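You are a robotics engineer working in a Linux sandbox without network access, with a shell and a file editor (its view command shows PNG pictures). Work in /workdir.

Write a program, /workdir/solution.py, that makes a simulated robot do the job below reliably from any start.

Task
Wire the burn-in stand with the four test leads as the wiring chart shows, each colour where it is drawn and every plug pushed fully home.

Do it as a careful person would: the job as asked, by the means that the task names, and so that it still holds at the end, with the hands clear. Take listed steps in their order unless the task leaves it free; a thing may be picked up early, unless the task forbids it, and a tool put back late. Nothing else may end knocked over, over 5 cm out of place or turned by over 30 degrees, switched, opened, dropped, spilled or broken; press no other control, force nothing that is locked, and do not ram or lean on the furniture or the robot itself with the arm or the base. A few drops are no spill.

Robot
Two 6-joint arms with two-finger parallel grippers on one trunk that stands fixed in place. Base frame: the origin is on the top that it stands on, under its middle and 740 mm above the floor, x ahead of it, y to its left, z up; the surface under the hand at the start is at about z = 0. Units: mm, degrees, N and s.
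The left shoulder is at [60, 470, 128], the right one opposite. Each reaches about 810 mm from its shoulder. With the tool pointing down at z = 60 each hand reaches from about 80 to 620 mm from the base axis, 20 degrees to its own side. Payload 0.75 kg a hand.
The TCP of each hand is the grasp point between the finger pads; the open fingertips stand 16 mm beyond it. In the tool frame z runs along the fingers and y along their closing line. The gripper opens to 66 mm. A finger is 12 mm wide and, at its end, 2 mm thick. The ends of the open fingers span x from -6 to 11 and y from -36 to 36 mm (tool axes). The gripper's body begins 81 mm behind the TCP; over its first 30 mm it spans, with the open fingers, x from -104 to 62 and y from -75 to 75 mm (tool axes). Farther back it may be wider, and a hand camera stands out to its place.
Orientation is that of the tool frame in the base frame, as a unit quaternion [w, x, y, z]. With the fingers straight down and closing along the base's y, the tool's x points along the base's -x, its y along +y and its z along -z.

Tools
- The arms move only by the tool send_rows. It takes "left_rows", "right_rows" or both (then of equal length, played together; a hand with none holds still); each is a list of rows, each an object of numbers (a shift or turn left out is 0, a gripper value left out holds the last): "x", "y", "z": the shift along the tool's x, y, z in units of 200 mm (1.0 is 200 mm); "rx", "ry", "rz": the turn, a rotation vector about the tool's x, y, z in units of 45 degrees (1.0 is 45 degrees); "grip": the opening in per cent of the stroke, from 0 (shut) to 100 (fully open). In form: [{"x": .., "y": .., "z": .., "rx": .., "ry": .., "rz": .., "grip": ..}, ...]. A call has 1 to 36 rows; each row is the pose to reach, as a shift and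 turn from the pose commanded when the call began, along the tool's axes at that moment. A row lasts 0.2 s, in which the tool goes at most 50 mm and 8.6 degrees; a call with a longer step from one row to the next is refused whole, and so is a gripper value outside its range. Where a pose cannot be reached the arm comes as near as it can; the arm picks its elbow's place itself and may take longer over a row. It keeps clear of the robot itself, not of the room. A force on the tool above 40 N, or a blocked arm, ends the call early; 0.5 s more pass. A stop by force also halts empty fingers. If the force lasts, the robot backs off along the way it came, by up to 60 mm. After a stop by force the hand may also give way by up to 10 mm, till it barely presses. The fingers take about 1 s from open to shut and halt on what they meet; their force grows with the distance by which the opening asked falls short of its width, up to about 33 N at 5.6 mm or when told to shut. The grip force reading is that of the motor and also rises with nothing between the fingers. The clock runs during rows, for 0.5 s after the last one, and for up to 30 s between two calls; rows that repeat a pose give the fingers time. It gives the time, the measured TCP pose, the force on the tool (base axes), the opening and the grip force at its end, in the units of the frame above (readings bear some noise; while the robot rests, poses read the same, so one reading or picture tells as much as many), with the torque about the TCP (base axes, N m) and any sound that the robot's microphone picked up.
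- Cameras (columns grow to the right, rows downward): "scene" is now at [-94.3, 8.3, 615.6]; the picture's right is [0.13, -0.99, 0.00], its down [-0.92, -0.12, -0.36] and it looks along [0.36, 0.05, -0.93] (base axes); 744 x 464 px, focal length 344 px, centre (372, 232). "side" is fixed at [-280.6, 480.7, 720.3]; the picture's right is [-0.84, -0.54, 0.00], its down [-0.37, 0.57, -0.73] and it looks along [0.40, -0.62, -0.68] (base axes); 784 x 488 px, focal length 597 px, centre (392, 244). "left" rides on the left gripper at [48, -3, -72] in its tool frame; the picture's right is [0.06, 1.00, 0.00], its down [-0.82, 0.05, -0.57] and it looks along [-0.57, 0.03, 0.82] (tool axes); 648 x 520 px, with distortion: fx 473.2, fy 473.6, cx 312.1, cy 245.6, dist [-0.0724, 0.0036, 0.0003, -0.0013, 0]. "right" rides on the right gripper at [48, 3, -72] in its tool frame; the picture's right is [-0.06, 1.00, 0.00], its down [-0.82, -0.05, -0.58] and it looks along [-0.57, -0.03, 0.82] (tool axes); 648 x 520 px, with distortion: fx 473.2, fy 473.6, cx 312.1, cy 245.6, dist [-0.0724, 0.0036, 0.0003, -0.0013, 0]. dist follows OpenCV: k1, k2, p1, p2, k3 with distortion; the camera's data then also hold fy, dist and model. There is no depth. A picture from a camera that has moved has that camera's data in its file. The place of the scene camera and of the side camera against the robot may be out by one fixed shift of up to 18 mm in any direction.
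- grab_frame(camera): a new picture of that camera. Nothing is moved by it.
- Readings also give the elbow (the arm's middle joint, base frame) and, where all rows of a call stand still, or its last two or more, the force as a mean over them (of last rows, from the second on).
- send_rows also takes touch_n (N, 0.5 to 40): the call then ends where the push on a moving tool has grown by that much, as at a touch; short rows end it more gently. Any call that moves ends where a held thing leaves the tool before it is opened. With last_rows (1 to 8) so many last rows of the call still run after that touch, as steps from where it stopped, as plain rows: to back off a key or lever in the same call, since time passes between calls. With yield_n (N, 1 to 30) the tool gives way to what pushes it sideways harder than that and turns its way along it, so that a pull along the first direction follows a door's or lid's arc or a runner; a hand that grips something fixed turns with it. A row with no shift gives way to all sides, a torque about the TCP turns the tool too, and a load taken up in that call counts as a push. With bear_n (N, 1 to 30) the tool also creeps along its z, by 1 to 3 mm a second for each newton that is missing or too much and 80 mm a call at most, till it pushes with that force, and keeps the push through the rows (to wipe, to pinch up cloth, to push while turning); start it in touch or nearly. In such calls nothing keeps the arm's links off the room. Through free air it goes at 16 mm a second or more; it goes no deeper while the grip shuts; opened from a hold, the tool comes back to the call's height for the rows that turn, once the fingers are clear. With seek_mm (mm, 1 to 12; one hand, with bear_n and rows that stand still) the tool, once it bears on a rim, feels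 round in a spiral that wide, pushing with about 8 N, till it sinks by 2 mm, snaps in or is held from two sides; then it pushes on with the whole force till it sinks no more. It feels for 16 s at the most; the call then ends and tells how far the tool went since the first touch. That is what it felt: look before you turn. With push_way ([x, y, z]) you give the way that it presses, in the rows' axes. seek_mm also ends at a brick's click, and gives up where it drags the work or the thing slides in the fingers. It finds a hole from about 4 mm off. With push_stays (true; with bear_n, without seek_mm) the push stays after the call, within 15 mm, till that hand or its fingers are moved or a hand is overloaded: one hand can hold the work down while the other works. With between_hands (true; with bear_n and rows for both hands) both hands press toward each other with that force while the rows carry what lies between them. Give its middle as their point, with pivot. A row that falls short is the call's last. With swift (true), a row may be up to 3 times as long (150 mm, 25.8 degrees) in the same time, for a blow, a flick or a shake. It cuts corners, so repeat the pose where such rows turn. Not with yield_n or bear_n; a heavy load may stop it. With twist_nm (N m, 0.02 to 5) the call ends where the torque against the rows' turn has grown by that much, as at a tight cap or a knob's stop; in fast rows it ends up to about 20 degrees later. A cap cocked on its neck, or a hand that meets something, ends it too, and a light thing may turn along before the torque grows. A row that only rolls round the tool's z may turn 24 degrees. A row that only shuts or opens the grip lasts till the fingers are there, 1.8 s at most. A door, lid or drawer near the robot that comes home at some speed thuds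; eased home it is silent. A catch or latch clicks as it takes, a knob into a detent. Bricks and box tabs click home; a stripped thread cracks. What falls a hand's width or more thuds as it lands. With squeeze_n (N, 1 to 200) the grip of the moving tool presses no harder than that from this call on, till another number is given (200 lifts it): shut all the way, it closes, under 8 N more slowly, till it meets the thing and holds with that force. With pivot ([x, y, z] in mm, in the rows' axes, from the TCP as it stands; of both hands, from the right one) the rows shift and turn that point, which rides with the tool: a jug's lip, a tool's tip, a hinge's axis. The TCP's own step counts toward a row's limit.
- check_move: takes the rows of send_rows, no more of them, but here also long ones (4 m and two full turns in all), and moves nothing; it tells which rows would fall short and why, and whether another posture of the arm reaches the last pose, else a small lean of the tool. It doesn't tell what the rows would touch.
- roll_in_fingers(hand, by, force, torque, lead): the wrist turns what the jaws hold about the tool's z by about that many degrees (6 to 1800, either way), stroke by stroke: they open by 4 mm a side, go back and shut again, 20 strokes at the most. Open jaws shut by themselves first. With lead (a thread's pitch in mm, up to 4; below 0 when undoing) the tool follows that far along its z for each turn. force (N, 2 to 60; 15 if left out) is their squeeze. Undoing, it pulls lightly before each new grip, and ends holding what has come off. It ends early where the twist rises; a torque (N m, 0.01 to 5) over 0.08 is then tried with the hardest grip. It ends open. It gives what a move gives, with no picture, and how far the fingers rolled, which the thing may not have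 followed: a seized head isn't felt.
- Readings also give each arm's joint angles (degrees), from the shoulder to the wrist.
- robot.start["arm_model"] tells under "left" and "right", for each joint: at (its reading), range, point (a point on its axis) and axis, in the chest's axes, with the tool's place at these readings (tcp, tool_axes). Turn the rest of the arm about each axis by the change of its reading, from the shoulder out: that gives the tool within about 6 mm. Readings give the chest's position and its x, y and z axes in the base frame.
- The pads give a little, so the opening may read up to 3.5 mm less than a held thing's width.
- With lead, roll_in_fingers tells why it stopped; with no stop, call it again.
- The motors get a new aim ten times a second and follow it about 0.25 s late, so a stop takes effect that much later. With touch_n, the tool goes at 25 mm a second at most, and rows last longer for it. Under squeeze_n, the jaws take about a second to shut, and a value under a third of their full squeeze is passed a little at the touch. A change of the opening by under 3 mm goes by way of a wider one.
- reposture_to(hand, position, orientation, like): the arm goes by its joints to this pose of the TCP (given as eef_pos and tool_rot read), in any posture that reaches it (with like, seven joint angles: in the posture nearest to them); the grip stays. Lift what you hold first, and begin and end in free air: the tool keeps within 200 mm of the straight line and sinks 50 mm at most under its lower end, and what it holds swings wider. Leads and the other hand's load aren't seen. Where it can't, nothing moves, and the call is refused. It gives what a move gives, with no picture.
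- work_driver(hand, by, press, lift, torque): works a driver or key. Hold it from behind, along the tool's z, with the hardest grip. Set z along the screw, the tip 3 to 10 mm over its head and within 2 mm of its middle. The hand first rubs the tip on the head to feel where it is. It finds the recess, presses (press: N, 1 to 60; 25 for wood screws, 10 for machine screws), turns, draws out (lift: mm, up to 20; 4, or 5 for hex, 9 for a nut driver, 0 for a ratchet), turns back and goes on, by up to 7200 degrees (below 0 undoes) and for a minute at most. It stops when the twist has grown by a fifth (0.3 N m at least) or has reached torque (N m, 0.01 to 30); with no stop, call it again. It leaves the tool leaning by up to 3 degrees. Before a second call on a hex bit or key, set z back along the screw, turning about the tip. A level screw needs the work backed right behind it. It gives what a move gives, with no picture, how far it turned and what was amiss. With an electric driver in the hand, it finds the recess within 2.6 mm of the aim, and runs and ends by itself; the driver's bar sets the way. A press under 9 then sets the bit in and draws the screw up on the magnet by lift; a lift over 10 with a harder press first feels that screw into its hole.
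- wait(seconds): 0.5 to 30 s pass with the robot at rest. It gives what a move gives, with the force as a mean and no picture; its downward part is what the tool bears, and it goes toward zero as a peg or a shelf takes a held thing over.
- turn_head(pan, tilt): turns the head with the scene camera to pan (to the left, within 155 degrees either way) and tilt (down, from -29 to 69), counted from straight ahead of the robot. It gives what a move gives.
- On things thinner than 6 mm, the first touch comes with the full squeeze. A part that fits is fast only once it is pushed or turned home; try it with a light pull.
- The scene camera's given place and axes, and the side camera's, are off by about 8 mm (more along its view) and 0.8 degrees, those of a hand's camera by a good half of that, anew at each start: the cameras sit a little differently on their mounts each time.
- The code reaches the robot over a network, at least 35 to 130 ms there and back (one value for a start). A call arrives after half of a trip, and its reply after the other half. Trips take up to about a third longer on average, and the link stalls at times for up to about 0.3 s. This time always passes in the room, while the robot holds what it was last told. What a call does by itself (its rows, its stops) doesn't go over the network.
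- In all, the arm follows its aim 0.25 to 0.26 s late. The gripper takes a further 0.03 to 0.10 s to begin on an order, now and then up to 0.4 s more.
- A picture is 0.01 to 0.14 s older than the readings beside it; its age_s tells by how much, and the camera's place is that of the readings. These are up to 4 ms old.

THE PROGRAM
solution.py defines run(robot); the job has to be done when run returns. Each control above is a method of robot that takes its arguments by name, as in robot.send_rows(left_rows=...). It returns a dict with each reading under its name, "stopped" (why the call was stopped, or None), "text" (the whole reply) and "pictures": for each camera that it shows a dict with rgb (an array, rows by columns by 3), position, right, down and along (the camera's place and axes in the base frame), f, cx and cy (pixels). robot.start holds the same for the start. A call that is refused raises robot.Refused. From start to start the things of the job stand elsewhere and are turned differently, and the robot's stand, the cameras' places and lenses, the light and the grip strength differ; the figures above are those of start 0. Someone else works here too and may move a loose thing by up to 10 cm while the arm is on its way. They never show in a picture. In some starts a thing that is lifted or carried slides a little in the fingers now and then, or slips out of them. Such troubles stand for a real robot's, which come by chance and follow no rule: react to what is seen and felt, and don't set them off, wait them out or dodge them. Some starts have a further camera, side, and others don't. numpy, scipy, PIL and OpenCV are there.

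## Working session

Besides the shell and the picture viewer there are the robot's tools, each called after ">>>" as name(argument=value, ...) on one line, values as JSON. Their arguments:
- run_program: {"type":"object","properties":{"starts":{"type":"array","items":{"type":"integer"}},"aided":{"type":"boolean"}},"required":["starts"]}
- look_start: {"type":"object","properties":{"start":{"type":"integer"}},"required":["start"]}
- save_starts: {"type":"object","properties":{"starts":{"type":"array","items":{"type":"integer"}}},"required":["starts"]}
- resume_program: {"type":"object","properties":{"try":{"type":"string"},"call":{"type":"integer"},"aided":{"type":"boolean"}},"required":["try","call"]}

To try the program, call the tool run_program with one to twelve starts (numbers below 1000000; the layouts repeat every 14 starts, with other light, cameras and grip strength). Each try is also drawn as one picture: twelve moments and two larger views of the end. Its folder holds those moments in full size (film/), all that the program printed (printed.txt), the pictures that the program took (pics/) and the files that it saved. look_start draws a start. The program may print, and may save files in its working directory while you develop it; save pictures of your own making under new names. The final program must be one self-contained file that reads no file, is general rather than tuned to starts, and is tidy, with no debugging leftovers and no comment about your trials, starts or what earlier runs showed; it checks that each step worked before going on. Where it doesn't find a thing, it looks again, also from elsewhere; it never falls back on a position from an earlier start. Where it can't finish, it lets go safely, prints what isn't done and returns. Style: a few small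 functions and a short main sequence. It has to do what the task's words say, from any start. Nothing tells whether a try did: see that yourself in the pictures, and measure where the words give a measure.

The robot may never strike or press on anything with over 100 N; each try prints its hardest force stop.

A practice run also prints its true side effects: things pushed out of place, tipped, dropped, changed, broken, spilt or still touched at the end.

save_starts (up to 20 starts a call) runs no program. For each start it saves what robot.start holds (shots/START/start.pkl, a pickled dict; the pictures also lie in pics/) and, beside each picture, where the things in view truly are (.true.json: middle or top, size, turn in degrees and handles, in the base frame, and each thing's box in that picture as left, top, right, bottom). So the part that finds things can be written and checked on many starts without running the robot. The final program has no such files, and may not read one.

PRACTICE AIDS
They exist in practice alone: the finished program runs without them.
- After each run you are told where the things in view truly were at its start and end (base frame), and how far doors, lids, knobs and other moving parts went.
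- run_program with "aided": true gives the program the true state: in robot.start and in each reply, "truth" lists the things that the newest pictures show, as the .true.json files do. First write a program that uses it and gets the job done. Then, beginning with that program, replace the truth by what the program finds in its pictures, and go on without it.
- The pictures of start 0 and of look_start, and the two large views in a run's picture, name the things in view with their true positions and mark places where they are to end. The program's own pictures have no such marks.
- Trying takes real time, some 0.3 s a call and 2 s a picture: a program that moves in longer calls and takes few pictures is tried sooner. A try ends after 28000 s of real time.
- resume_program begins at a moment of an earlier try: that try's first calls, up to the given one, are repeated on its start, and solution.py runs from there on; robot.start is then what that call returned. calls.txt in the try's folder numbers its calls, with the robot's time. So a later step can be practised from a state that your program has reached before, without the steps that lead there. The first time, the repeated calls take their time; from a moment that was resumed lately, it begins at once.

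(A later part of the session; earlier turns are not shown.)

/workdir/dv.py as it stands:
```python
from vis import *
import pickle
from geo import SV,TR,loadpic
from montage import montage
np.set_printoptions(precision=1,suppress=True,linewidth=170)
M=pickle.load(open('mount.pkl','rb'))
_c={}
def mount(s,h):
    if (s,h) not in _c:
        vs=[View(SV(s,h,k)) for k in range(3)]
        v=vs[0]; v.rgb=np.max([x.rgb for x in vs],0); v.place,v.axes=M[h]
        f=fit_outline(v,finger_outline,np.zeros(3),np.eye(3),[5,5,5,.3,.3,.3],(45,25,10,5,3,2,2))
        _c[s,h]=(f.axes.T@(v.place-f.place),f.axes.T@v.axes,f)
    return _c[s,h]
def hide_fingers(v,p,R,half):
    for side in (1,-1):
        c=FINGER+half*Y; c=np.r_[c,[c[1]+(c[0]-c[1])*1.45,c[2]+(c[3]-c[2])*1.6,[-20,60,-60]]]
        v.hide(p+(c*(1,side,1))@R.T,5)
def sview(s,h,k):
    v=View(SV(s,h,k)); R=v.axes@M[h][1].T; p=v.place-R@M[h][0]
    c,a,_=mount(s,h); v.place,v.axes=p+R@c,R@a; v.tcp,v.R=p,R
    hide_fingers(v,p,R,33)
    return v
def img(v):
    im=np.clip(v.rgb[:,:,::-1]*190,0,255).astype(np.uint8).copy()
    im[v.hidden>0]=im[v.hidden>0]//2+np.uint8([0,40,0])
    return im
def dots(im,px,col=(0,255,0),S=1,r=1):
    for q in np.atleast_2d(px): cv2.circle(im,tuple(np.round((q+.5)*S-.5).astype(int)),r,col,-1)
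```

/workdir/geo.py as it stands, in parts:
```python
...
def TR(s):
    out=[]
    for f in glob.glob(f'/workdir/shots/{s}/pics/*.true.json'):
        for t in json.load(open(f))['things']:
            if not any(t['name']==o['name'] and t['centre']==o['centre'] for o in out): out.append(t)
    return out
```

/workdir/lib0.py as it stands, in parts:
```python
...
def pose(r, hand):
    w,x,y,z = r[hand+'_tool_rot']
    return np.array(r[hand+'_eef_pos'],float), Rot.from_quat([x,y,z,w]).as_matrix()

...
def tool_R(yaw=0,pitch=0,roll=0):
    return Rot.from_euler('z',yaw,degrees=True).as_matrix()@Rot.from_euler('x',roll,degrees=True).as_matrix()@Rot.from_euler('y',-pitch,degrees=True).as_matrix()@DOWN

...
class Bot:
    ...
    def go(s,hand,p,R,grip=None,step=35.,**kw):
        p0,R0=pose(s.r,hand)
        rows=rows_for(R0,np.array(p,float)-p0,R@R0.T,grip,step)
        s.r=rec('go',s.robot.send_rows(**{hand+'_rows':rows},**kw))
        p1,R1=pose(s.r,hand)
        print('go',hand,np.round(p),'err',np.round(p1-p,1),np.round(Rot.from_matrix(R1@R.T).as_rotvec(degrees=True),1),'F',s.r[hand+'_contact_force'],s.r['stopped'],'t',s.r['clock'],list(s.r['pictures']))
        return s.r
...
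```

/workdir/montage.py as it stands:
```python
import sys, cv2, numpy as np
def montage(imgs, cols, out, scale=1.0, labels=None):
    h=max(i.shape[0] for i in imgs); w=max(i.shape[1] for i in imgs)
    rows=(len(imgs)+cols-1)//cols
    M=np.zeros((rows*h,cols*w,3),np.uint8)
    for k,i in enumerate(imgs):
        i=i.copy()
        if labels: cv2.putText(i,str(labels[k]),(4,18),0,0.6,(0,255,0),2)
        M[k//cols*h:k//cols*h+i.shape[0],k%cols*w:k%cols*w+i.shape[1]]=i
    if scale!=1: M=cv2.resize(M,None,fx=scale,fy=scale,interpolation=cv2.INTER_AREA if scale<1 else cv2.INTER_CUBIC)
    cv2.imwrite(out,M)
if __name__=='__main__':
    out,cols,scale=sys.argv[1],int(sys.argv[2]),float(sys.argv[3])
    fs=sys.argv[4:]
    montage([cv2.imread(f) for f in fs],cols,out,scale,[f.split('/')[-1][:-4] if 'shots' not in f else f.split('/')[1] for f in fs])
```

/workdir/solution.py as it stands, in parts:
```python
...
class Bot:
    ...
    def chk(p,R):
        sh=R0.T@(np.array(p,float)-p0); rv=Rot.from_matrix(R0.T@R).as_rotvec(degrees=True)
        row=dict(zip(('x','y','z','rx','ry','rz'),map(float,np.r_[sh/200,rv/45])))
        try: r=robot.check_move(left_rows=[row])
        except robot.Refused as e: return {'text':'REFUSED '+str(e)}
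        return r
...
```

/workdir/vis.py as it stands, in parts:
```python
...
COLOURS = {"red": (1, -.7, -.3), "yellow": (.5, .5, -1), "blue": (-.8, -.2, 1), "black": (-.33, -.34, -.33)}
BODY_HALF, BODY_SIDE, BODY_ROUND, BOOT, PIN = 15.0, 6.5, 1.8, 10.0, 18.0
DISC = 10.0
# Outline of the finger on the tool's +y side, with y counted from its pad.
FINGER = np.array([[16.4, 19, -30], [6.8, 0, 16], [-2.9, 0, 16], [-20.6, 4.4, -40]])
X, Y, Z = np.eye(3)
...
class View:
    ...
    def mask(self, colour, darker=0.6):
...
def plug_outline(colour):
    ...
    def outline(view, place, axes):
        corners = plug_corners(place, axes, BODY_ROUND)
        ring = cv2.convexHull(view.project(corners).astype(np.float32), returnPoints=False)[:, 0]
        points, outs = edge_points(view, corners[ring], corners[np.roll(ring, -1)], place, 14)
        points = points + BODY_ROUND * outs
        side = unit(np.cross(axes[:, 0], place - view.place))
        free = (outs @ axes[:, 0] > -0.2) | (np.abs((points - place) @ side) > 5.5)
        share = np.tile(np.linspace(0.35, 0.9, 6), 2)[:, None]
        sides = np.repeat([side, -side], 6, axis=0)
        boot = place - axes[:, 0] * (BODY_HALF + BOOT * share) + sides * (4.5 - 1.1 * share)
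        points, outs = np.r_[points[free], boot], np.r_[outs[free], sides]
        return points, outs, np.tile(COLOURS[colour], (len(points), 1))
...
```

>>> run_program(starts=[0], aided=true)

```text
start 0: the program ran to its end; ended at 57 s after 575 calls; force stops 0; side effects: none; picture: runs/011_start0/film.png
truly, at the start (base frame, mm): black test lead middle [-8.0, 187.0, 3.0]; black plug middle [118.0, 217.0, 7.0], turned -92.0 degrees; black plug middle [116.0, 147.0, 7.0], turned -92.0 degrees; red test lead middle [109.0, -100.0, 3.0]; red plug middle [190.0, 2.0, 7.0], turned -54.0 degrees; red plug middle [232.0, -55.0, 7.0], turned -54.0 degrees; blue test lead middle [70.0, -202.0, 3.0]; blue plug middle [188.0, -141.0, 7.0], turned -77.0 degrees; blue plug middle [196.0, -208.0, 7.0], turned -81.0 degrees; yellow test lead middle [99.0, -275.0, 4.0]; yellow plug middle [223.0, -260.0, 7.0], turned -98.0 degrees; yellow plug middle [221.0, -328.0, 7.0], turned -102.0 degrees; wiring chart middle [531.0, -139.0, 133.0], turned -93.0 degrees
truly, at the end (base frame, mm): black test lead middle [-8.0, 187.0, 3.0]; black plug middle [118.0, 217.0, 7.0], turned -92.0 degrees; black plug middle [116.0, 147.0, 7.0], turned -92.0 degrees; red test lead middle [109.0, -100.0, 3.0]; red plug middle [190.0, 2.0, 7.0], turned -54.0 degrees; red plug middle [232.0, -55.0, 7.0], turned -54.0 degrees; blue test lead middle [70.0, -202.0, 3.0]; blue plug middle [188.0, -141.0, 7.0], turned -77.0 degrees; blue plug middle [196.0, -208.0, 7.0], turned -81.0 degrees; yellow test lead middle [99.0, -275.0, 4.0]; yellow plug middle [223.0, -260.0, 7.0], turned -98.0 degrees; yellow plug middle [221.0, -328.0, 7.0], turned -102.0 degrees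; wiring chart middle [531.0, -139.0, 133.0], turned -93.0 degrees
go right [ 280 -450  300] err [ 1.4  0.7 -0.8] [ 0.3 -0.2 -0.1] F [1.7, 0.1, 1.9] None t 1.8 []
go left [200 250 200] err [-1.6  1.  -0.8] [0.  0.1 0.1] F [0.5, -3.1, 0.9] None t 4.0 []
```

```bash
cd /workdir && python3 - <<'EOF'
import pickle,collections,re
o=pickle.load(open('runs/011_start0/chk.pkl','rb'))
print(o[200,200,0,18]); 
c=collections.Counter(re.sub(r'-?[\d.]+','#',v['text']) for v in o.values())
for k,n in c.most_common(12): print(n,k[:400])
def code(t):
    if 'REFUSED' in t: return 'X'
    if 'short' not in t and 'fall' not in t: return '.'
    return 'r' if 'reach' in t.split('\n')[0][:120] and 'itself' not in t else 's'
print(o[70,0,0,18]['text']); print(o[250,-200,0,18]['text'])
EOF
```

```text
{'stopped': None, 'text': 'every row is in reach', 'every row is in reach': '', 'truth': [{'name': 'black test lead', 'centre': [-8.0, 187.0, 3.0], 'corners': [[91.0, 218.0, 7.0], [-83.0, 214.0, 1.0], [-80.0, 164.0, 1.0], [89.0, 148.0, 7.0]], 'top_z': 7.0}, {'name': 'black plug', 'centre': [118.0, 217.0, 7.0], 'size': [13.0, 13.0, 58.0], 'yaw': -92.0, 'tilt': 90, 'foot_top_z': [0.0, 13.0]}, {'name': 'black plug', 'centre': [116.0, 147.0, 7.0], 'size': [13.0, 13.0, 58.0], 'yaw': -92.0, 'tilt': 90, 'foot_top_z': [0.0, 13.0]}, {'name': 'red test lead', 'centre': [109.0, -100.0, 3.0], 'corners': [[210.0, -71.0, 7.0], [168.0, -14.0, 7.0], [32.0, -124.0, 2.0], [63.0, -161.0, 2.0]], 'top_z': 7.0}, {'name': 'red plug', 'centre': [190.0, 2.0, 7.0], 'size': [13.0, 13.0, 58.0], 'yaw': -54.0, 'tilt': 90, 'foot_top_z': [0.0, 13.0]}, {'name': 'red plug', 'centre': [232.0, -55.0, 7.0], 'size': [13.0, 13.0, 58.0], 'yaw': -54.0, 'tilt': 90, 'foot_top_z': [0.0, 13.0]}, {'name': 'blue test lead', 'centre': [70.0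, -202.0, 3.0], 'corners': [[170.0, -212.0, 7.0], [162.0, -147.0, 7.0], [-12.0, -200.0, 2.0], [4.0, -242.0, 2.0]], 'top_z': 7.0}, {'name': 'blue plug', 'centre': [188.0, -141.0, 7.0], 'size': [13.0, 13.0, 58.0], 'yaw': -77.0, 'tilt': 90, 'foot_top_z': [0.0, 13.0]}, {'name': 'blue plug', 'centre': [196.0, -208.0, 7.0], 'size': [13.0, 13.0, 58.0], 'yaw': -81.0, 'tilt': 90, 'foot_top_z': [0.0, 13.0]}, {'name': 'yellow test lead', 'centre': [99.0, -275.0, 4.0], 'corners': [[197.0, -256.0, 7.0], [25.0, -245.0, 6.0], [23.0, -287.0, 3.0], [195.0, -322.0, 7.0]], 'top_z': 7.0}, {'name': 'yellow plug', 'centre': [223.0, -260.0, 7.0], 'size': [13.0, 13.0, 58.0], 'yaw': -98.0, 'tilt': 90, 'foot_top_z': [0.0, 13.0]}, {'name': 'yellow plug', 'centre': [221.0, -328.0, 7.0], 'size': [13.0, 13.0, 58.0], 'yaw': -102.0, 'tilt': 90, 'foot_top_z': [0.0, 13.0]}, {'name': 'wiring chart', 'centre': [531.0, -139.0, 133.0], 'size': [420.0, 193.0, 265.0], 'yaw': -93.0, 'tilt': 0, 'foot_top_z': [0.0, 265.0]}], 'pictures': {}}
339 every row is in reach
95 left hand would fall short: row # (row #: the arm would meet the robot's body; short by # mm and # degrees; no clear posture reaches the last pose from here)
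45 left hand would fall short: row # (row #: the arm would meet the robot's body; short by # mm and # degrees; no clear posture reaches the last pose from here; it does with the tool turned by [#, #, #] degrees about the base axes)
36 left hand would fall short: row # (row #: the arm is stretched; short by # mm and # degrees; no clear posture reaches the last pose from here)
24 left hand would fall short: row # (row #: joint # at its end (# is at the shoulder); short by # mm and # degrees; no clear posture reaches the last pose from here; it does with the tool turned by [#, #, #] degrees about the base axes)
15 left hand would fall short: row # (row #: the arm is stretched; short by # mm and # degrees; no clear posture reaches the last pose from here; it does with the tool turned by [#, #, #] degrees about the base axes)
9 left hand would fall short: row # (row #: joint # at its end (# is at the shoulder); short by # mm and # degrees; another posture of the arm reaches the last pose)
8 left hand would fall short: row # (row #: the arm would meet the robot's body; short by # mm and # degrees; another posture of the arm reaches the last pose)
2 left hand would fall short: row # (row #: joint # at its end (# is at the shoulder); short by # mm and # degrees; no clear posture reaches the last pose from here)
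left hand would fall short: row 1 (row 1: the arm would meet the robot's body; short by 44.0 mm and 2.0 degrees; no clear posture reaches the last pose from here; it does with the tool turned by [-20.0, 21.0, -7.0] degrees about the base axes)
left hand would fall short: row 1 (row 1: the arm is stretched; short by 102.0 mm and 4.0 degrees; no clear posture reaches the last pose from here)
```

```bash
cd /workdir && python3 - <<'EOF'
import pickle,collections,re
o=pickle.load(open('runs/011_start0/chk.pkl','rb'))
def code(t):
    if 'every row' in t: return '.'
    c='B' if 'body' in t else 'S' if 'stretched' in t else 'J'
    m=re.search(r'short by ([\d.]+) mm',t)
    return c if float(m.group(1))>8 else c.lower()
ys=(450,400,350,300,250,200,150,100,50,0,-50,-100,-150,-200)
print('x   ',' '.join(f'{y:<7d}' for y in ys))
for x in (250,200,150,110,70,30):
    print(f'{x:<4d}',' '.join(''.join(code(o[x,y,yaw,18]['text']) for yaw in (60,30,0,-30,-60))+'|'+code(o[x,y,0,0]['text']) for y in ys))
for y in (0,-50,-100,-150,-200): print(y,[code(o['ins',y,r]['text']) for r in (-20,0,20)])
for y in (0,200,350): print(y,''.join(code(o['yaw',y,r]['text']) for r in range(-170,180,20)))
print([v['text'][:90] for k,v in o.items() if 'joint' in v['text']][:3])
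import json
from geo import TR
for s in range(14): print(s,[(t['name'][:3],int(t['centre'][0]),int(t['centre'][1]),int((t['yaw']+270)%360-180)) for t in sorted(TR(s),key=lambda t:-t['centre'][1]) if t['name'].endswith('plug')])
EOF
```

```text
x    450     400     350     300     250     200     150     100     50      0       -50     -100    -150    -200   
250  ..B..|. .....|. .....|. .....|. .....|. .....|. .....|. .....|. .....|. .....|. .....|. SJ...|s SSSJ.|S SSSSJ|S
200  BBBBB|. BBBBB|. ...BB|. .....|. .....|. .....|. .....|. .....|. .....|. .....|. .....|. JJ...|. SSJ..|S SSSSS|S
150  BBBBB|B BBBBB|B BBBBB|B .....|. .....|. .....|. .....|. .....|. .....|. .....|. .....|. Jj...|. SSJ..|S SSSSJ|J
110  BBBBB|B BBBBB|B BBBBB|B ..b.B|. .....|. .....|. .....|. .....|. .....|. b.B.b|. .....|. Jj...|. SSJ..|J SSSJJ|S
70   BBBBB|B BBBBB|B BBBBB|B ..BBB|b .....|. .....|. .....|. .....|. bBBBB|. BBBBB|B BBBBB|. JjB..|. SSJ..|J SSJJJ|S
30   BBBBB|B BBBBB|B BBBBB|B ..bB.|b .....|. .....|. .....|. B.B..|b BBBBB|B BBBBB|B BBBBB|B BBBBB|B SBBBB|J SSSSJ|S
0 ['.', '.', '.']
-50 ['.', '.', 'S']
-100 ['.', '.', 'S']
-150 ['.', 'S', 'S']
-200 ['S', 'S', 'S']
0 ..............JJJJ
200 ...............JJJ
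350 ...b.....bb.....JJ
['left hand would fall short: row 1 (row 1: joint 2 at its end (1 is at the shoulder); short', 'left hand would fall short: row 1 (row 1: joint 2 at its end (1 is at the shoulder); short', 'left hand would fall short: row 1 (row 1: joint 2 at its end (1 is at the shoulder); short']
0 [('bla', 118, 217, -2), ('bla', 116, 147, -2), ('red', 190, 2, 36), ('red', 232, -55, 36), ('blu', 188, -141, 13), ('blu', 196, -208, 9), ('yel', 223, -260, -8), ('yel', 221, -328, -12)]
1 [('bla', 146, 295, -6), ('bla', 139, 226, -6), ('red', 229, 180, -20), ('red', 205, 114, -20), ('blu', 185, -59, 13), ('blu', 201, -127, 13), ('yel', 188, -201, 21), ('yel', 213, -266, 21)]
2 [('bla', 97, 229, 20), ('red', 246, 192, -19), ('bla', 122, 163, 20), ('red', 223, 126, -19), ('blu', 202, -56, -4), ('blu', 197, -126, -4), ('yel', 232, -227, -19), ('yel', 209, -293, -19)]
3 [('bla', 178, 356, 14), ('bla', 195, 288, 14), ('red', 199, 204, 8), ('red', 209, 135, 8), ('blu', 177, -3, 14), ('blu', 194, -70, 14), ('yel', 233, -245, -20), ('yel', 209, -310, -20)]
4 [('bla', 215, 319, -11), ('bla', 202, 250, -11), ('red', 160, 119, -1), ('red', 159, 49, -1), ('blu', 215, -67, 17), ('blu', 235, -134, 17), ('yel', 126, -178, -28), ('yel', 93, -239, -28)]
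5 [('bla', 156, 200, -38), ('bla', 113, 144, -38), ('red', 173, 24, -37), ('red', 131, -31, -37), ('blu', 161, -160, 10), ('blu', 174, -229, 9), ('yel', 120, -286, -20), ('yel', 94, -351, -22)]
6 [('bla', 202, 310, 0), ('bla', 202, 240, 0), ('red', 198, 102, -8), ('red', 189, 33, -8), ('blu', 202, -17, 28), ('blu', 235, -79, 28), ('yel', 132, -214, 14), ('yel', 149, -282, 14)]
7 [('bla', 68, 222, 28), ('bla', 101, 160, 28), ('red', 204, 7, 27), ('red', 235, -56, 27), ('blu', 145, -59, 0), ('blu', 144, -127, -6), ('yel', 187, -227, -21), ('yel', 162, -292, -21)]
8 [('bla', 218, 356, 10), ('bla', 231, 287, 10), ('red', 156, 88, -24), ('blu', 223, 38, -21), ('red', 127, 24, -25), ('blu', 198, -27, -21), ('yel', 168, -157, -34), ('yel', 129, -215, -34)]
9 [('bla', 182, 327, 1), ('bla', 184, 257, 1), ('red', 160, 118, -15), ('red', 141, 50, -15), ('blu', 169, -69, 35), ('blu', 209, -126, 35), ('yel', 191, -216, 26), ('yel', 222, -279, 26)]
10 [('bla', 124, 252, 22), ('bla', 150, 188, 22), ('red', 245, 124, 5), ('red', 251, 55, 5), ('blu', 200, -163, 2), ('blu', 203, -233, 2), ('yel', 129, -267, -7), ('yel', 120, -337, -7)]
11 [('bla', 195, 226, -21), ('bla', 169, 161, -21), ('red', 144, 3, 25), ('red', 174, -61, 25), ('blu', 143, -139, 36), ('blu', 184, -195, 36), ('yel', 97, -258, -13), ('yel', 81, -326, -13)]
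12 [('bla', 208, 303, -5), ('bla', 201, 234, -5), ('red', 237, 101, 7), ('red', 246, 32, 7), ('blu', 232, -55, -3), ('blu', 228, -125, -3), ('yel', 124, -256, -14), ('yel', 107, -324, -14)]
13 [('bla', 216, 366, 14), ('bla', 233, 299, 14), ('red', 240, 113, 7), ('red', 249, 43, 7), ('blu', 153, 0, 17), ('blu', 169, -66, 14), ('yel', 135, -128, -3), ('yel', 134, -197, -3)]
```

```bash
cd /workdir
cat lib0.py > solution.py && cat >> solution.py <<'EOF'
def run(robot):
    b=Bot(robot)
    b.go('right',[280,-450,300],tool_R()); b.go('left',[200,250,120],tool_R())
    out={}
    p0,R0=pose(b.r,'left')
    def chk(p,R):
        sh=R0.T@(np.array(p,float)-p0); rv=Rot.from_matrix(R0.T@R).as_rotvec(degrees=True)
        row=dict(zip(('x','y','z','rx','ry','rz'),map(float,np.r_[sh/200,rv/45])))
        try: r=robot.check_move(left_rows=[row])
        except robot.Refused as e: return 'REFUSED '+str(e)
        return r['text']
    for c in [(90,351,22),(116,337,7),(77,326,13),(103,324,14),(174,356,14),(214,356,10),(212,366,14),(116,286,20),(140,400,0)]:
        for flip in (0,180):
            for tilt in (18,10,0,-15,-30):
                for roll in (0,10,20,30):
                    out[c,flip,tilt,roll]=chk([c[0],c[1],19],tool_R(c[2]+flip,tilt,-roll if flip else roll))
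    for x in (100,130,160,190):
        for y in (280,310,340,370):
            for z,t in ((170,-22),(230,-22),(60,18),(120,18)):
                out[x,y,z,t,0]=chk([x,y,z],tool_R(0,t))
    pickle.dump(out,open('chk.pkl','wb'))
EOF
```

```text
(no output)
```

>>> run_program(starts=[0], aided=true)

```text
start 0: the program ran to its end; ended at 44 s after 426 calls; force stops 0; side effects: none; picture: runs/012_start0/film.png
truly, at the start (base frame, mm): black test lead middle [-8.0, 187.0, 3.0]; black plug middle [118.0, 217.0, 7.0], turned -92.0 degrees; black plug middle [116.0, 147.0, 7.0], turned -92.0 degrees; red test lead middle [109.0, -100.0, 3.0]; red plug middle [190.0, 2.0, 7.0], turned -54.0 degrees; red plug middle [232.0, -55.0, 7.0], turned -54.0 degrees; blue test lead middle [70.0, -202.0, 3.0]; blue plug middle [188.0, -141.0, 7.0], turned -77.0 degrees; blue plug middle [196.0, -208.0, 7.0], turned -81.0 degrees; yellow test lead middle [99.0, -275.0, 4.0]; yellow plug middle [223.0, -260.0, 7.0], turned -98.0 degrees; yellow plug middle [221.0, -328.0, 7.0], turned -102.0 degrees; wiring chart middle [531.0, -139.0, 133.0], turned -93.0 degrees
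truly, at the end (base frame, mm): black test lead middle [-8.0, 187.0, 3.0]; black plug middle [118.0, 217.0, 7.0], turned -92.0 degrees; black plug middle [116.0, 147.0, 7.0], turned -92.0 degrees; red test lead middle [109.0, -100.0, 3.0]; red plug middle [190.0, 2.0, 7.0], turned -54.0 degrees; red plug middle [232.0, -55.0, 7.0], turned -54.0 degrees; blue test lead middle [70.0, -202.0, 3.0]; blue plug middle [188.0, -141.0, 7.0], turned -77.0 degrees; blue plug middle [196.0, -208.0, 7.0], turned -81.0 degrees; yellow test lead middle [99.0, -275.0, 4.0]; yellow plug middle [223.0, -260.0, 7.0], turned -98.0 degrees; yellow plug middle [221.0, -328.0, 7.0], turned -102.0 degrees; wiring chart middle [531.0, -139.0, 133.0], turned -93.0 degrees
go right [ 280 -450  300] err [ 1.8  0.9 -0.2] [ 0.3 -0.3 -0.1] F [1.8, 0.1, 1.8] None t 1.8 []
go left [200 250 120] err [-1.7  0.4  0. ] [ 0.   0.2 -0.1] F [0.6, -3.2, 0.1] None t 4.2 []
```

```bash
cd /workdir && python3 - <<'EOF'
import pickle,re
o=pickle.load(open('runs/012_start0/chk.pkl','rb'))
def code(t):
    if 'every row' in t: return ' . '
    c='B' if 'body' in t else 'S' if 'stretched' in t else 'J'
    m=re.search(r'short by ([\d.]+) mm',t)
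    return f'{c}{min(99,int(float(m.group(1)))):<2d}'
for c in [(90,351,22),(116,337,7),(77,326,13),(103,324,14),(174,356,14),(214,356,10),(212,366,14),(116,286,20),(140,400,0)]:
    for flip in (0,180):
        print(f'{str(c):15s}',f'{flip:3d}',' | '.join(''.join(code(o[c,flip,t,r]) for r in (0,10,20,30)) for t in (18,10,0,-15,-30)))
for z,t in ((170,-22),(230,-22),(60,18),(120,18)):
    print(z,t,' | '.join(''.join(code(o[x,y,z,t,0]) for y in (280,310,340,370)) for x in (100,130,160,190)))
print(o[(90,351,22),0,18,0]);print(o[(174,356,14),0,18,0])
EOF
```

```text
(90, 351, 22)     0 B50B43B33B29 | B52B45B36B29 | B52B46B38B32 | B53B48B42B35 | B54B50B46B39
(90, 351, 22)   180 B48B38B32B25 | B47B36B29B23 | B46B35B26B19 | B44B34B23B20 | B42B33B24B22
(116, 337, 7)     0 B32B20B9  .  | B32B20B5  .  | B32B20B4  .  | B30B18B4  .  | B28B16B6  . 
(116, 337, 7)   180 B35B19 .  .  | B33B21 .  .  | B32B21 .  .  | B30B20B3  .  | B27B18B8 J90
(77, 326, 13)     0 B34B20B4  .  | B34B20 .  .  | B32B18 .  .  | B30B17 .  .  | B30B23B14 . 
(77, 326, 13)   180 B35B25B10 .  | B31B21 .  .  | B31B14 .  .  | B31B15 .  .  | B29B16 .  . 
(103, 324, 14)    0 B18B5  .  .  | B18 .  .  .  | B16B4  .  .  | B18B5  .  .  | B18B8  .  . 
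(103, 324, 14)  180 B29B13 .  .  | B27B11 .  .  | B23B7  .  .  | B18 .  .  .  | B17B9  .  . 
(174, 356, 14)    0 B32B23B13 .  | B29B18B5  .  | B26B14 .  .  | B17 .  .  .  |  .  .  .  . 
(174, 356, 14)  180 B14 .  .  .  | B16B5  .  .  | B17B9  .  .  | B19B11B5  .  | B23B13B8  . 
(214, 356, 10)    0  .  .  .  .  |  .  .  .  .  |  .  .  .  .  |  .  .  .  .  |  .  .  .  . 
(214, 356, 10)  180  .  .  .  .  |  .  .  .  .  |  .  .  .  .  |  .  .  .  .  | B20 .  .  . 
(212, 366, 14)    0 B7  .  .  .  |  .  .  .  .  |  .  .  .  .  |  .  .  .  .  |  .  .  .  . 
(212, 366, 14)  180  .  .  .  .  |  .  .  .  .  |  .  .  .  .  | B3  .  .  .  | B23B5  .  . 
(116, 286, 20)    0  .  .  .  .  |  .  .  .  .  |  .  .  .  .  |  .  .  .  .  |  .  .  .  . 
(116, 286, 20)  180  .  .  .  .  |  .  .  .  .  |  .  .  .  .  |  .  .  .  .  |  .  .  .  . 
(140, 400, 0)     0 B76B72B68B64 | B75B70B66B60 | B72B68B63B59 | B68B65B60B56 | B63B60B58B58
(140, 400, 0)   180 B70B65B60B55 | B71B65B61B56 | B71B66B61B56 | B71J81J90J97 | B70J89J96J99
170 -22  .  .  .  .  |  .  .  .  .  |  .  .  .  .  |  .  .  .  . 
230 -22  .  .  .  .  |  .  .  .  .  |  .  .  .  .  |  .  .  .  . 
60 18  .  . B22B50 |  .  . B15B41 |  .  . B5 B24 |  .  .  .  . 
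120 18  .  .  .  .  |  .  .  .  .  |  .  .  .  .  |  .  .  .  . 
left hand would fall short: row 1 (row 1: the arm would meet the robot's body; short by 50.0 mm and 8.0 degrees; no clear posture reaches the last pose from here)
left hand would fall short: row 1 (row 1: the arm would meet the robot's body; short by 32.0 mm and 5.0 degrees; no clear posture reaches the last pose from here; it does with the tool turned by [14.0, 26.0, 6.0] degrees about the base axes)
```

```bash
cd /workdir
python3 - <<'EOF'
s=open('/workdir/vis.py').read()
s=s.replace("BODY_ROUND, BOOT, PIN = 15.0, 6.5, 1.8,","BODY_ROUND, BOOT, PIN = 15.0, 6.5, 2.4,")
s=s.replace("sides * (4.5 - 1.1 * share)","sides * (4.1 - 1.2 * share)")
s=s.replace("[-2.9, 0, 16], [-20.6, 4.4, -40]","[-2.9, -0.3, 16], [-20.6, 3.9, -40]")
open('/workdir/vis.py','w').write(s)
EOF
cat > t10.py <<'EOF'
from dv import *
for s in (0,3,6,9):
  for h in ('left','right'):
    c,a,f=mount(s,h); print(c-M[h][0],f.agree,f.dbg[2].reshape(6,12).mean(1))
def read_chart(view):
    marks = []
    for colour in COLOURS:
        depth = cv2.distanceTransform(view.mask(colour), cv2.DIST_L2, 5)
        count, labels, stats, centres = cv2.connectedComponentsWithStats((depth > 5).astype(np.uint8))
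        for k in range(1, count):
            radius = depth[labels == k].max()
            if 6 < radius < 16 and max(stats[k, 2:4]) < 2.6 * (radius - 4): marks.append((colour, centres[k], radius))
    return marks
ims=[]
for s in range(12):
    h=('left','right')[s%2]; v=sview(s,h,3); im=img(v)
    for c,p,r in read_chart(v): cv2.circle(im,tuple(p.astype(int)),int(r)+4,(0,255,0),1); cv2.putText(im,f'{r:.0f}',tuple(p.astype(int)+[-8,30]),0,.4,(255,0,255),1)
    ims.append(im[::-1,::-1][60:460])
montage(ims,4,'v/a.png',0.75)
EOF
python3 t10.py
```

```text
[-3.3  2.1  1.4] 0.9861111111111112 [-0.1 -0.5  0.3  0.3 -0.3  0.8]
[ 0.3 -3.8  3.2] 0.8333333333333334 [ 0.  -0.1  1.4  0.  -0.3  0.3]
[ 3.3 -4.6 -3.8] 0.9861111111111112 [ 0.2 -0.4  0.5 -0.1 -0.3  0.7]
[-5.7 -2.7  1.7] 0.8333333333333334 [ 0.  -0.1  1.5  0.1 -0.3  0.2]
[ 4.8  6.4 -2.7] 0.8333333333333334 [-0.2 -0.1  0.3  0.2 -0.   1.3]
[-3.2 -9.1  0.2] 0.9166666666666666 [ 0.2 -0.2  1.  -0.1 -0.2  0.2]
[ 4.6  3.6 -5.8] 0.9305555555555556 [ 0.1 -0.1  0.3 -0.  -0.2  1. ]
[-3.4  0.8 -6.9] 1.0 [ 0.2 -0.2  0.5  0.1 -0.5  0.5]
```

View /workdir/v/a.png

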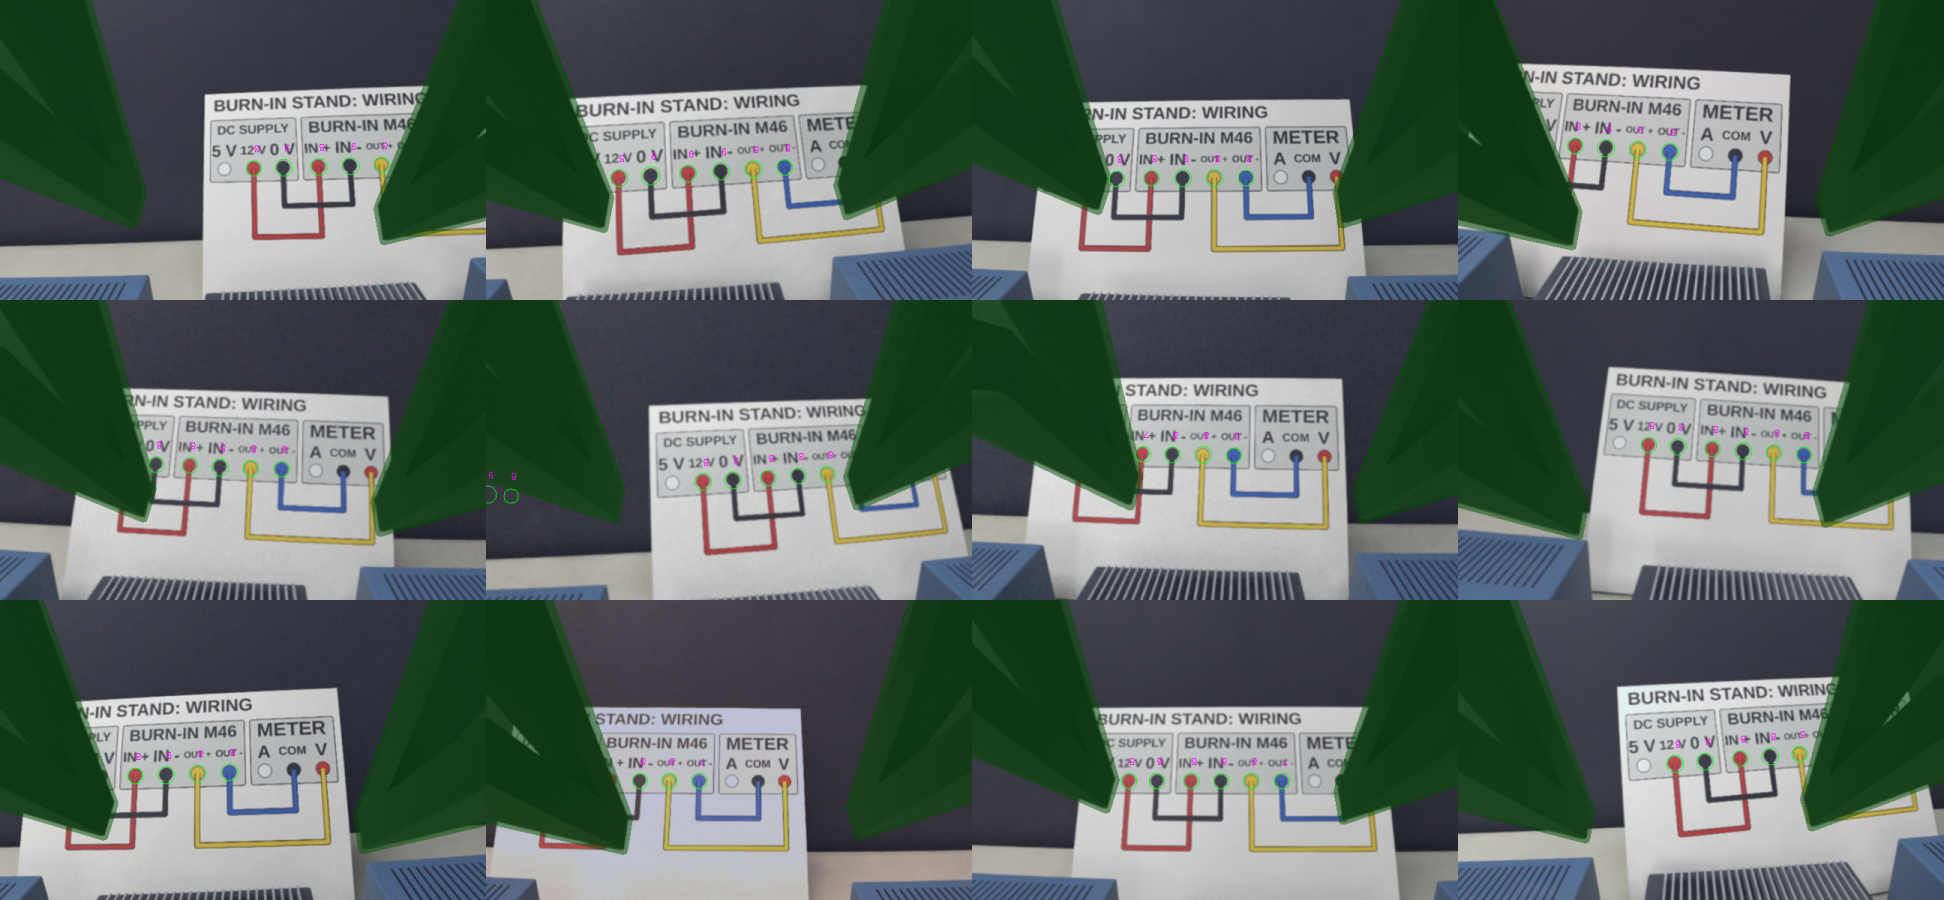

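```bash
cd /workdir && cut -c1-330 runs/009_start0/printed.txt | head -20; sed -n '/^def run/,$p' runs/008_start0/solution.py | tail -32; tail -22 runs/008_start0/printed.txt | cut -c1-250
```

```text
    {'eef_pos': [255.8, 143.3, 53.0], 'contact_force': [-7.8, 3.8, -3.4], 'mean force': [-5.92, 2.09, -2.61], 'gripper_width': 11.9, 'grip_force': 33.3} None 24.1 []
[0.176, -0.06, 0.982, 0.007]
   truth [271.0, 149.0, 39.0] -88.0 87 [31.0, 47.0]
    {'eef_pos': [258.9, 143.6, 53.2], 'contact_force': [-15.3, 1.3, 3.4], 'mean force': [-13.61, 4.06, 2.47], 'gripper_width': 11.9, 'grip_force': 33.1} None 27.2 []
[0.171, -0.055, 0.984, 0.008]
   truth [273.0, 149.0, 39.0] -88.0 87 [31.0, 48.0]
    {'eef_pos': [263.3, 144.5, 53.2], 'contact_force': [-18.1, 0.0, -0.9], 'mean force': [-18.56, 2.39, 2.47], 'gripper_width': 11.9, 'grip_force': 33.0} None 30.3 ['heard: snap']
[0.167, -0.038, 0.985, 0.007]
   truth [277.0, 150.0, 39.0] -90.0 87 [31.0, 48.0]
    {'eef_pos': [265.2, 144.8, 53.2], 'contact_force': [-26.5, 1.9, 2.6], 'mean force': [-24.95, 3.1, 0.7], 'gripper_width': 11.9, 'grip_force': 33.2} None 33.4 []
[0.161, -0.037, 0.986, 0.005]
   truth [279.0, 150.0, 39.0] -90.0 87 [31.0, 48.0]
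    {'eef_pos': [265.4, 144.2, 52.8], 'contact_force': [0.8, -2.7, -2.0], 'mean force': [-28.38, 1.43, 3.09], 'gripper_width': 11.9, 'grip_force': 33.0} stopped in row 5 (left hand): the arm was blocked; the commanded pose is now the measured one 35.0 ['stops so far: 1']
[0.159, -0.035, 0.987, 0.003]
   truth [279.0, 150.0, 39.0] -90.0 88 [31.0, 47.0]
def run(robot):
    b=Bot(robot)
    a=np.array([np.cos(np.radians(8)),np.sin(np.radians(8)),0])
    b.shift('left',[-4,0,8])
    for i in range(4):
        c,yaw=tr(b)
        b.shift('left',np.array([257,148.5,39.5])-c)
    for i in range(16):
        b.shift('left',3*a)
        if i%2 or i<4: tr(b)
        if b.r['stopped']: break
    brief(b.r)
    save()
   truth [262.0, 149.0, 40.0] -87.0 89 [33.0, 48.0]
shift left [3.  0.4 0. ] moved [ 0.3  0.1 -0.1] [ 0.1  0.1 -0.3] F [-2.9, 0.5, -1.5] None t 26.4
   truth [262.0, 149.0, 40.0] -87.0 88 [33.0, 48.0]
shift left [3.  0.4 0. ] moved [ 0.3 -0.2 -0.1] [-0.1  0.1 -0. ] F [-3.7, -0.4, -1.7] None t 27.5
shift left [3.  0.4 0. ] moved [ 0.4  0.  -0.1] [-0.1  0.2 -0.3] F [-4.9, 1.4, -2.2] None t 28.5
   truth [262.0, 149.0, 40.0] -88.0 88 [32.0, 48.0]
shift left [3.  0.4 0. ] moved [ 0.5 -0.3  0.2] [ 0.   0.1 -0.1] F [-6.8, 2.1, -2.3] None t 29.6
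shift left [3.  0.4 0. ] moved [ 2.7  0.5 -0.6] [-0.   0.1 -0.5] F [-6.1, 1.5, -5.5] None t 30.6
   truth [266.0, 149.0, 39.0] -88.0 88 [31.0, 47.0]
shift left [3.  0.4 0. ] moved [ 1.6 -0.1  0. ] [0. 0. 0.] F [-5.4, 2.9, -5.5] None t 31.7
shift left [3.  0.4 0. ] moved [ 1.8  0.2 -0.2] [ 0.   0.1 -0.2] F [-6.7, 1.1, -5.5] None t 32.7
   truth [269.0, 149.0, 39.0] -88.0 88 [31.0, 47.0]
shift left [3.  0.4 0. ] moved [3.1 0.3 0.2] [-0.2 -0.  -0.2] F [-6.2, 0.0, -4.4] None t 33.9
shift left [3.  0.4 0. ] moved [ 0.2 -0.1 -0.3] [0. 0. 0.] F [-11.1, 4.6, -0.7] None t 34.9
   truth [272.0, 149.0, 39.0] -89.0 87 [31.0, 47.0]
shift left [3.  0.4 0. ] moved [ 0.5 -0.2  0. ] [-0.1  0.2  0.2] F [-14.2, 6.7, 1.4] None t 36.0
shift left [3.  0.4 0. ] moved [0.8 0.  0.2] [-0.  -0.   0.1] F [-15.6, 8.0, 4.8] None t 37.0
   truth [273.0, 149.0, 39.0] -88.0 87 [31.0, 47.0]
shift left [3.  0.4 0. ] moved [0.5 0.1 0.1] [ 0.   0.1 -0.2] F [-18.1, 8.4, 4.9] None t 38.1
shift left [3.  0.4 0. ] moved [ 0.4 -0.2  0. ] [0.1 0.3 0. ] F [-18.5, 9.4, 3.3] None t 39.1
   truth [274.0, 149.0, 39.0] -88.0 87 [31.0, 48.0]
    {'eef_pos': [259.7, 143.4, 53.1], 'contact_force': [-18.5, 9.4, 3.3], 'gripper_width': 11.9, 'grip_force': 32.4} None 39.1 []
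```

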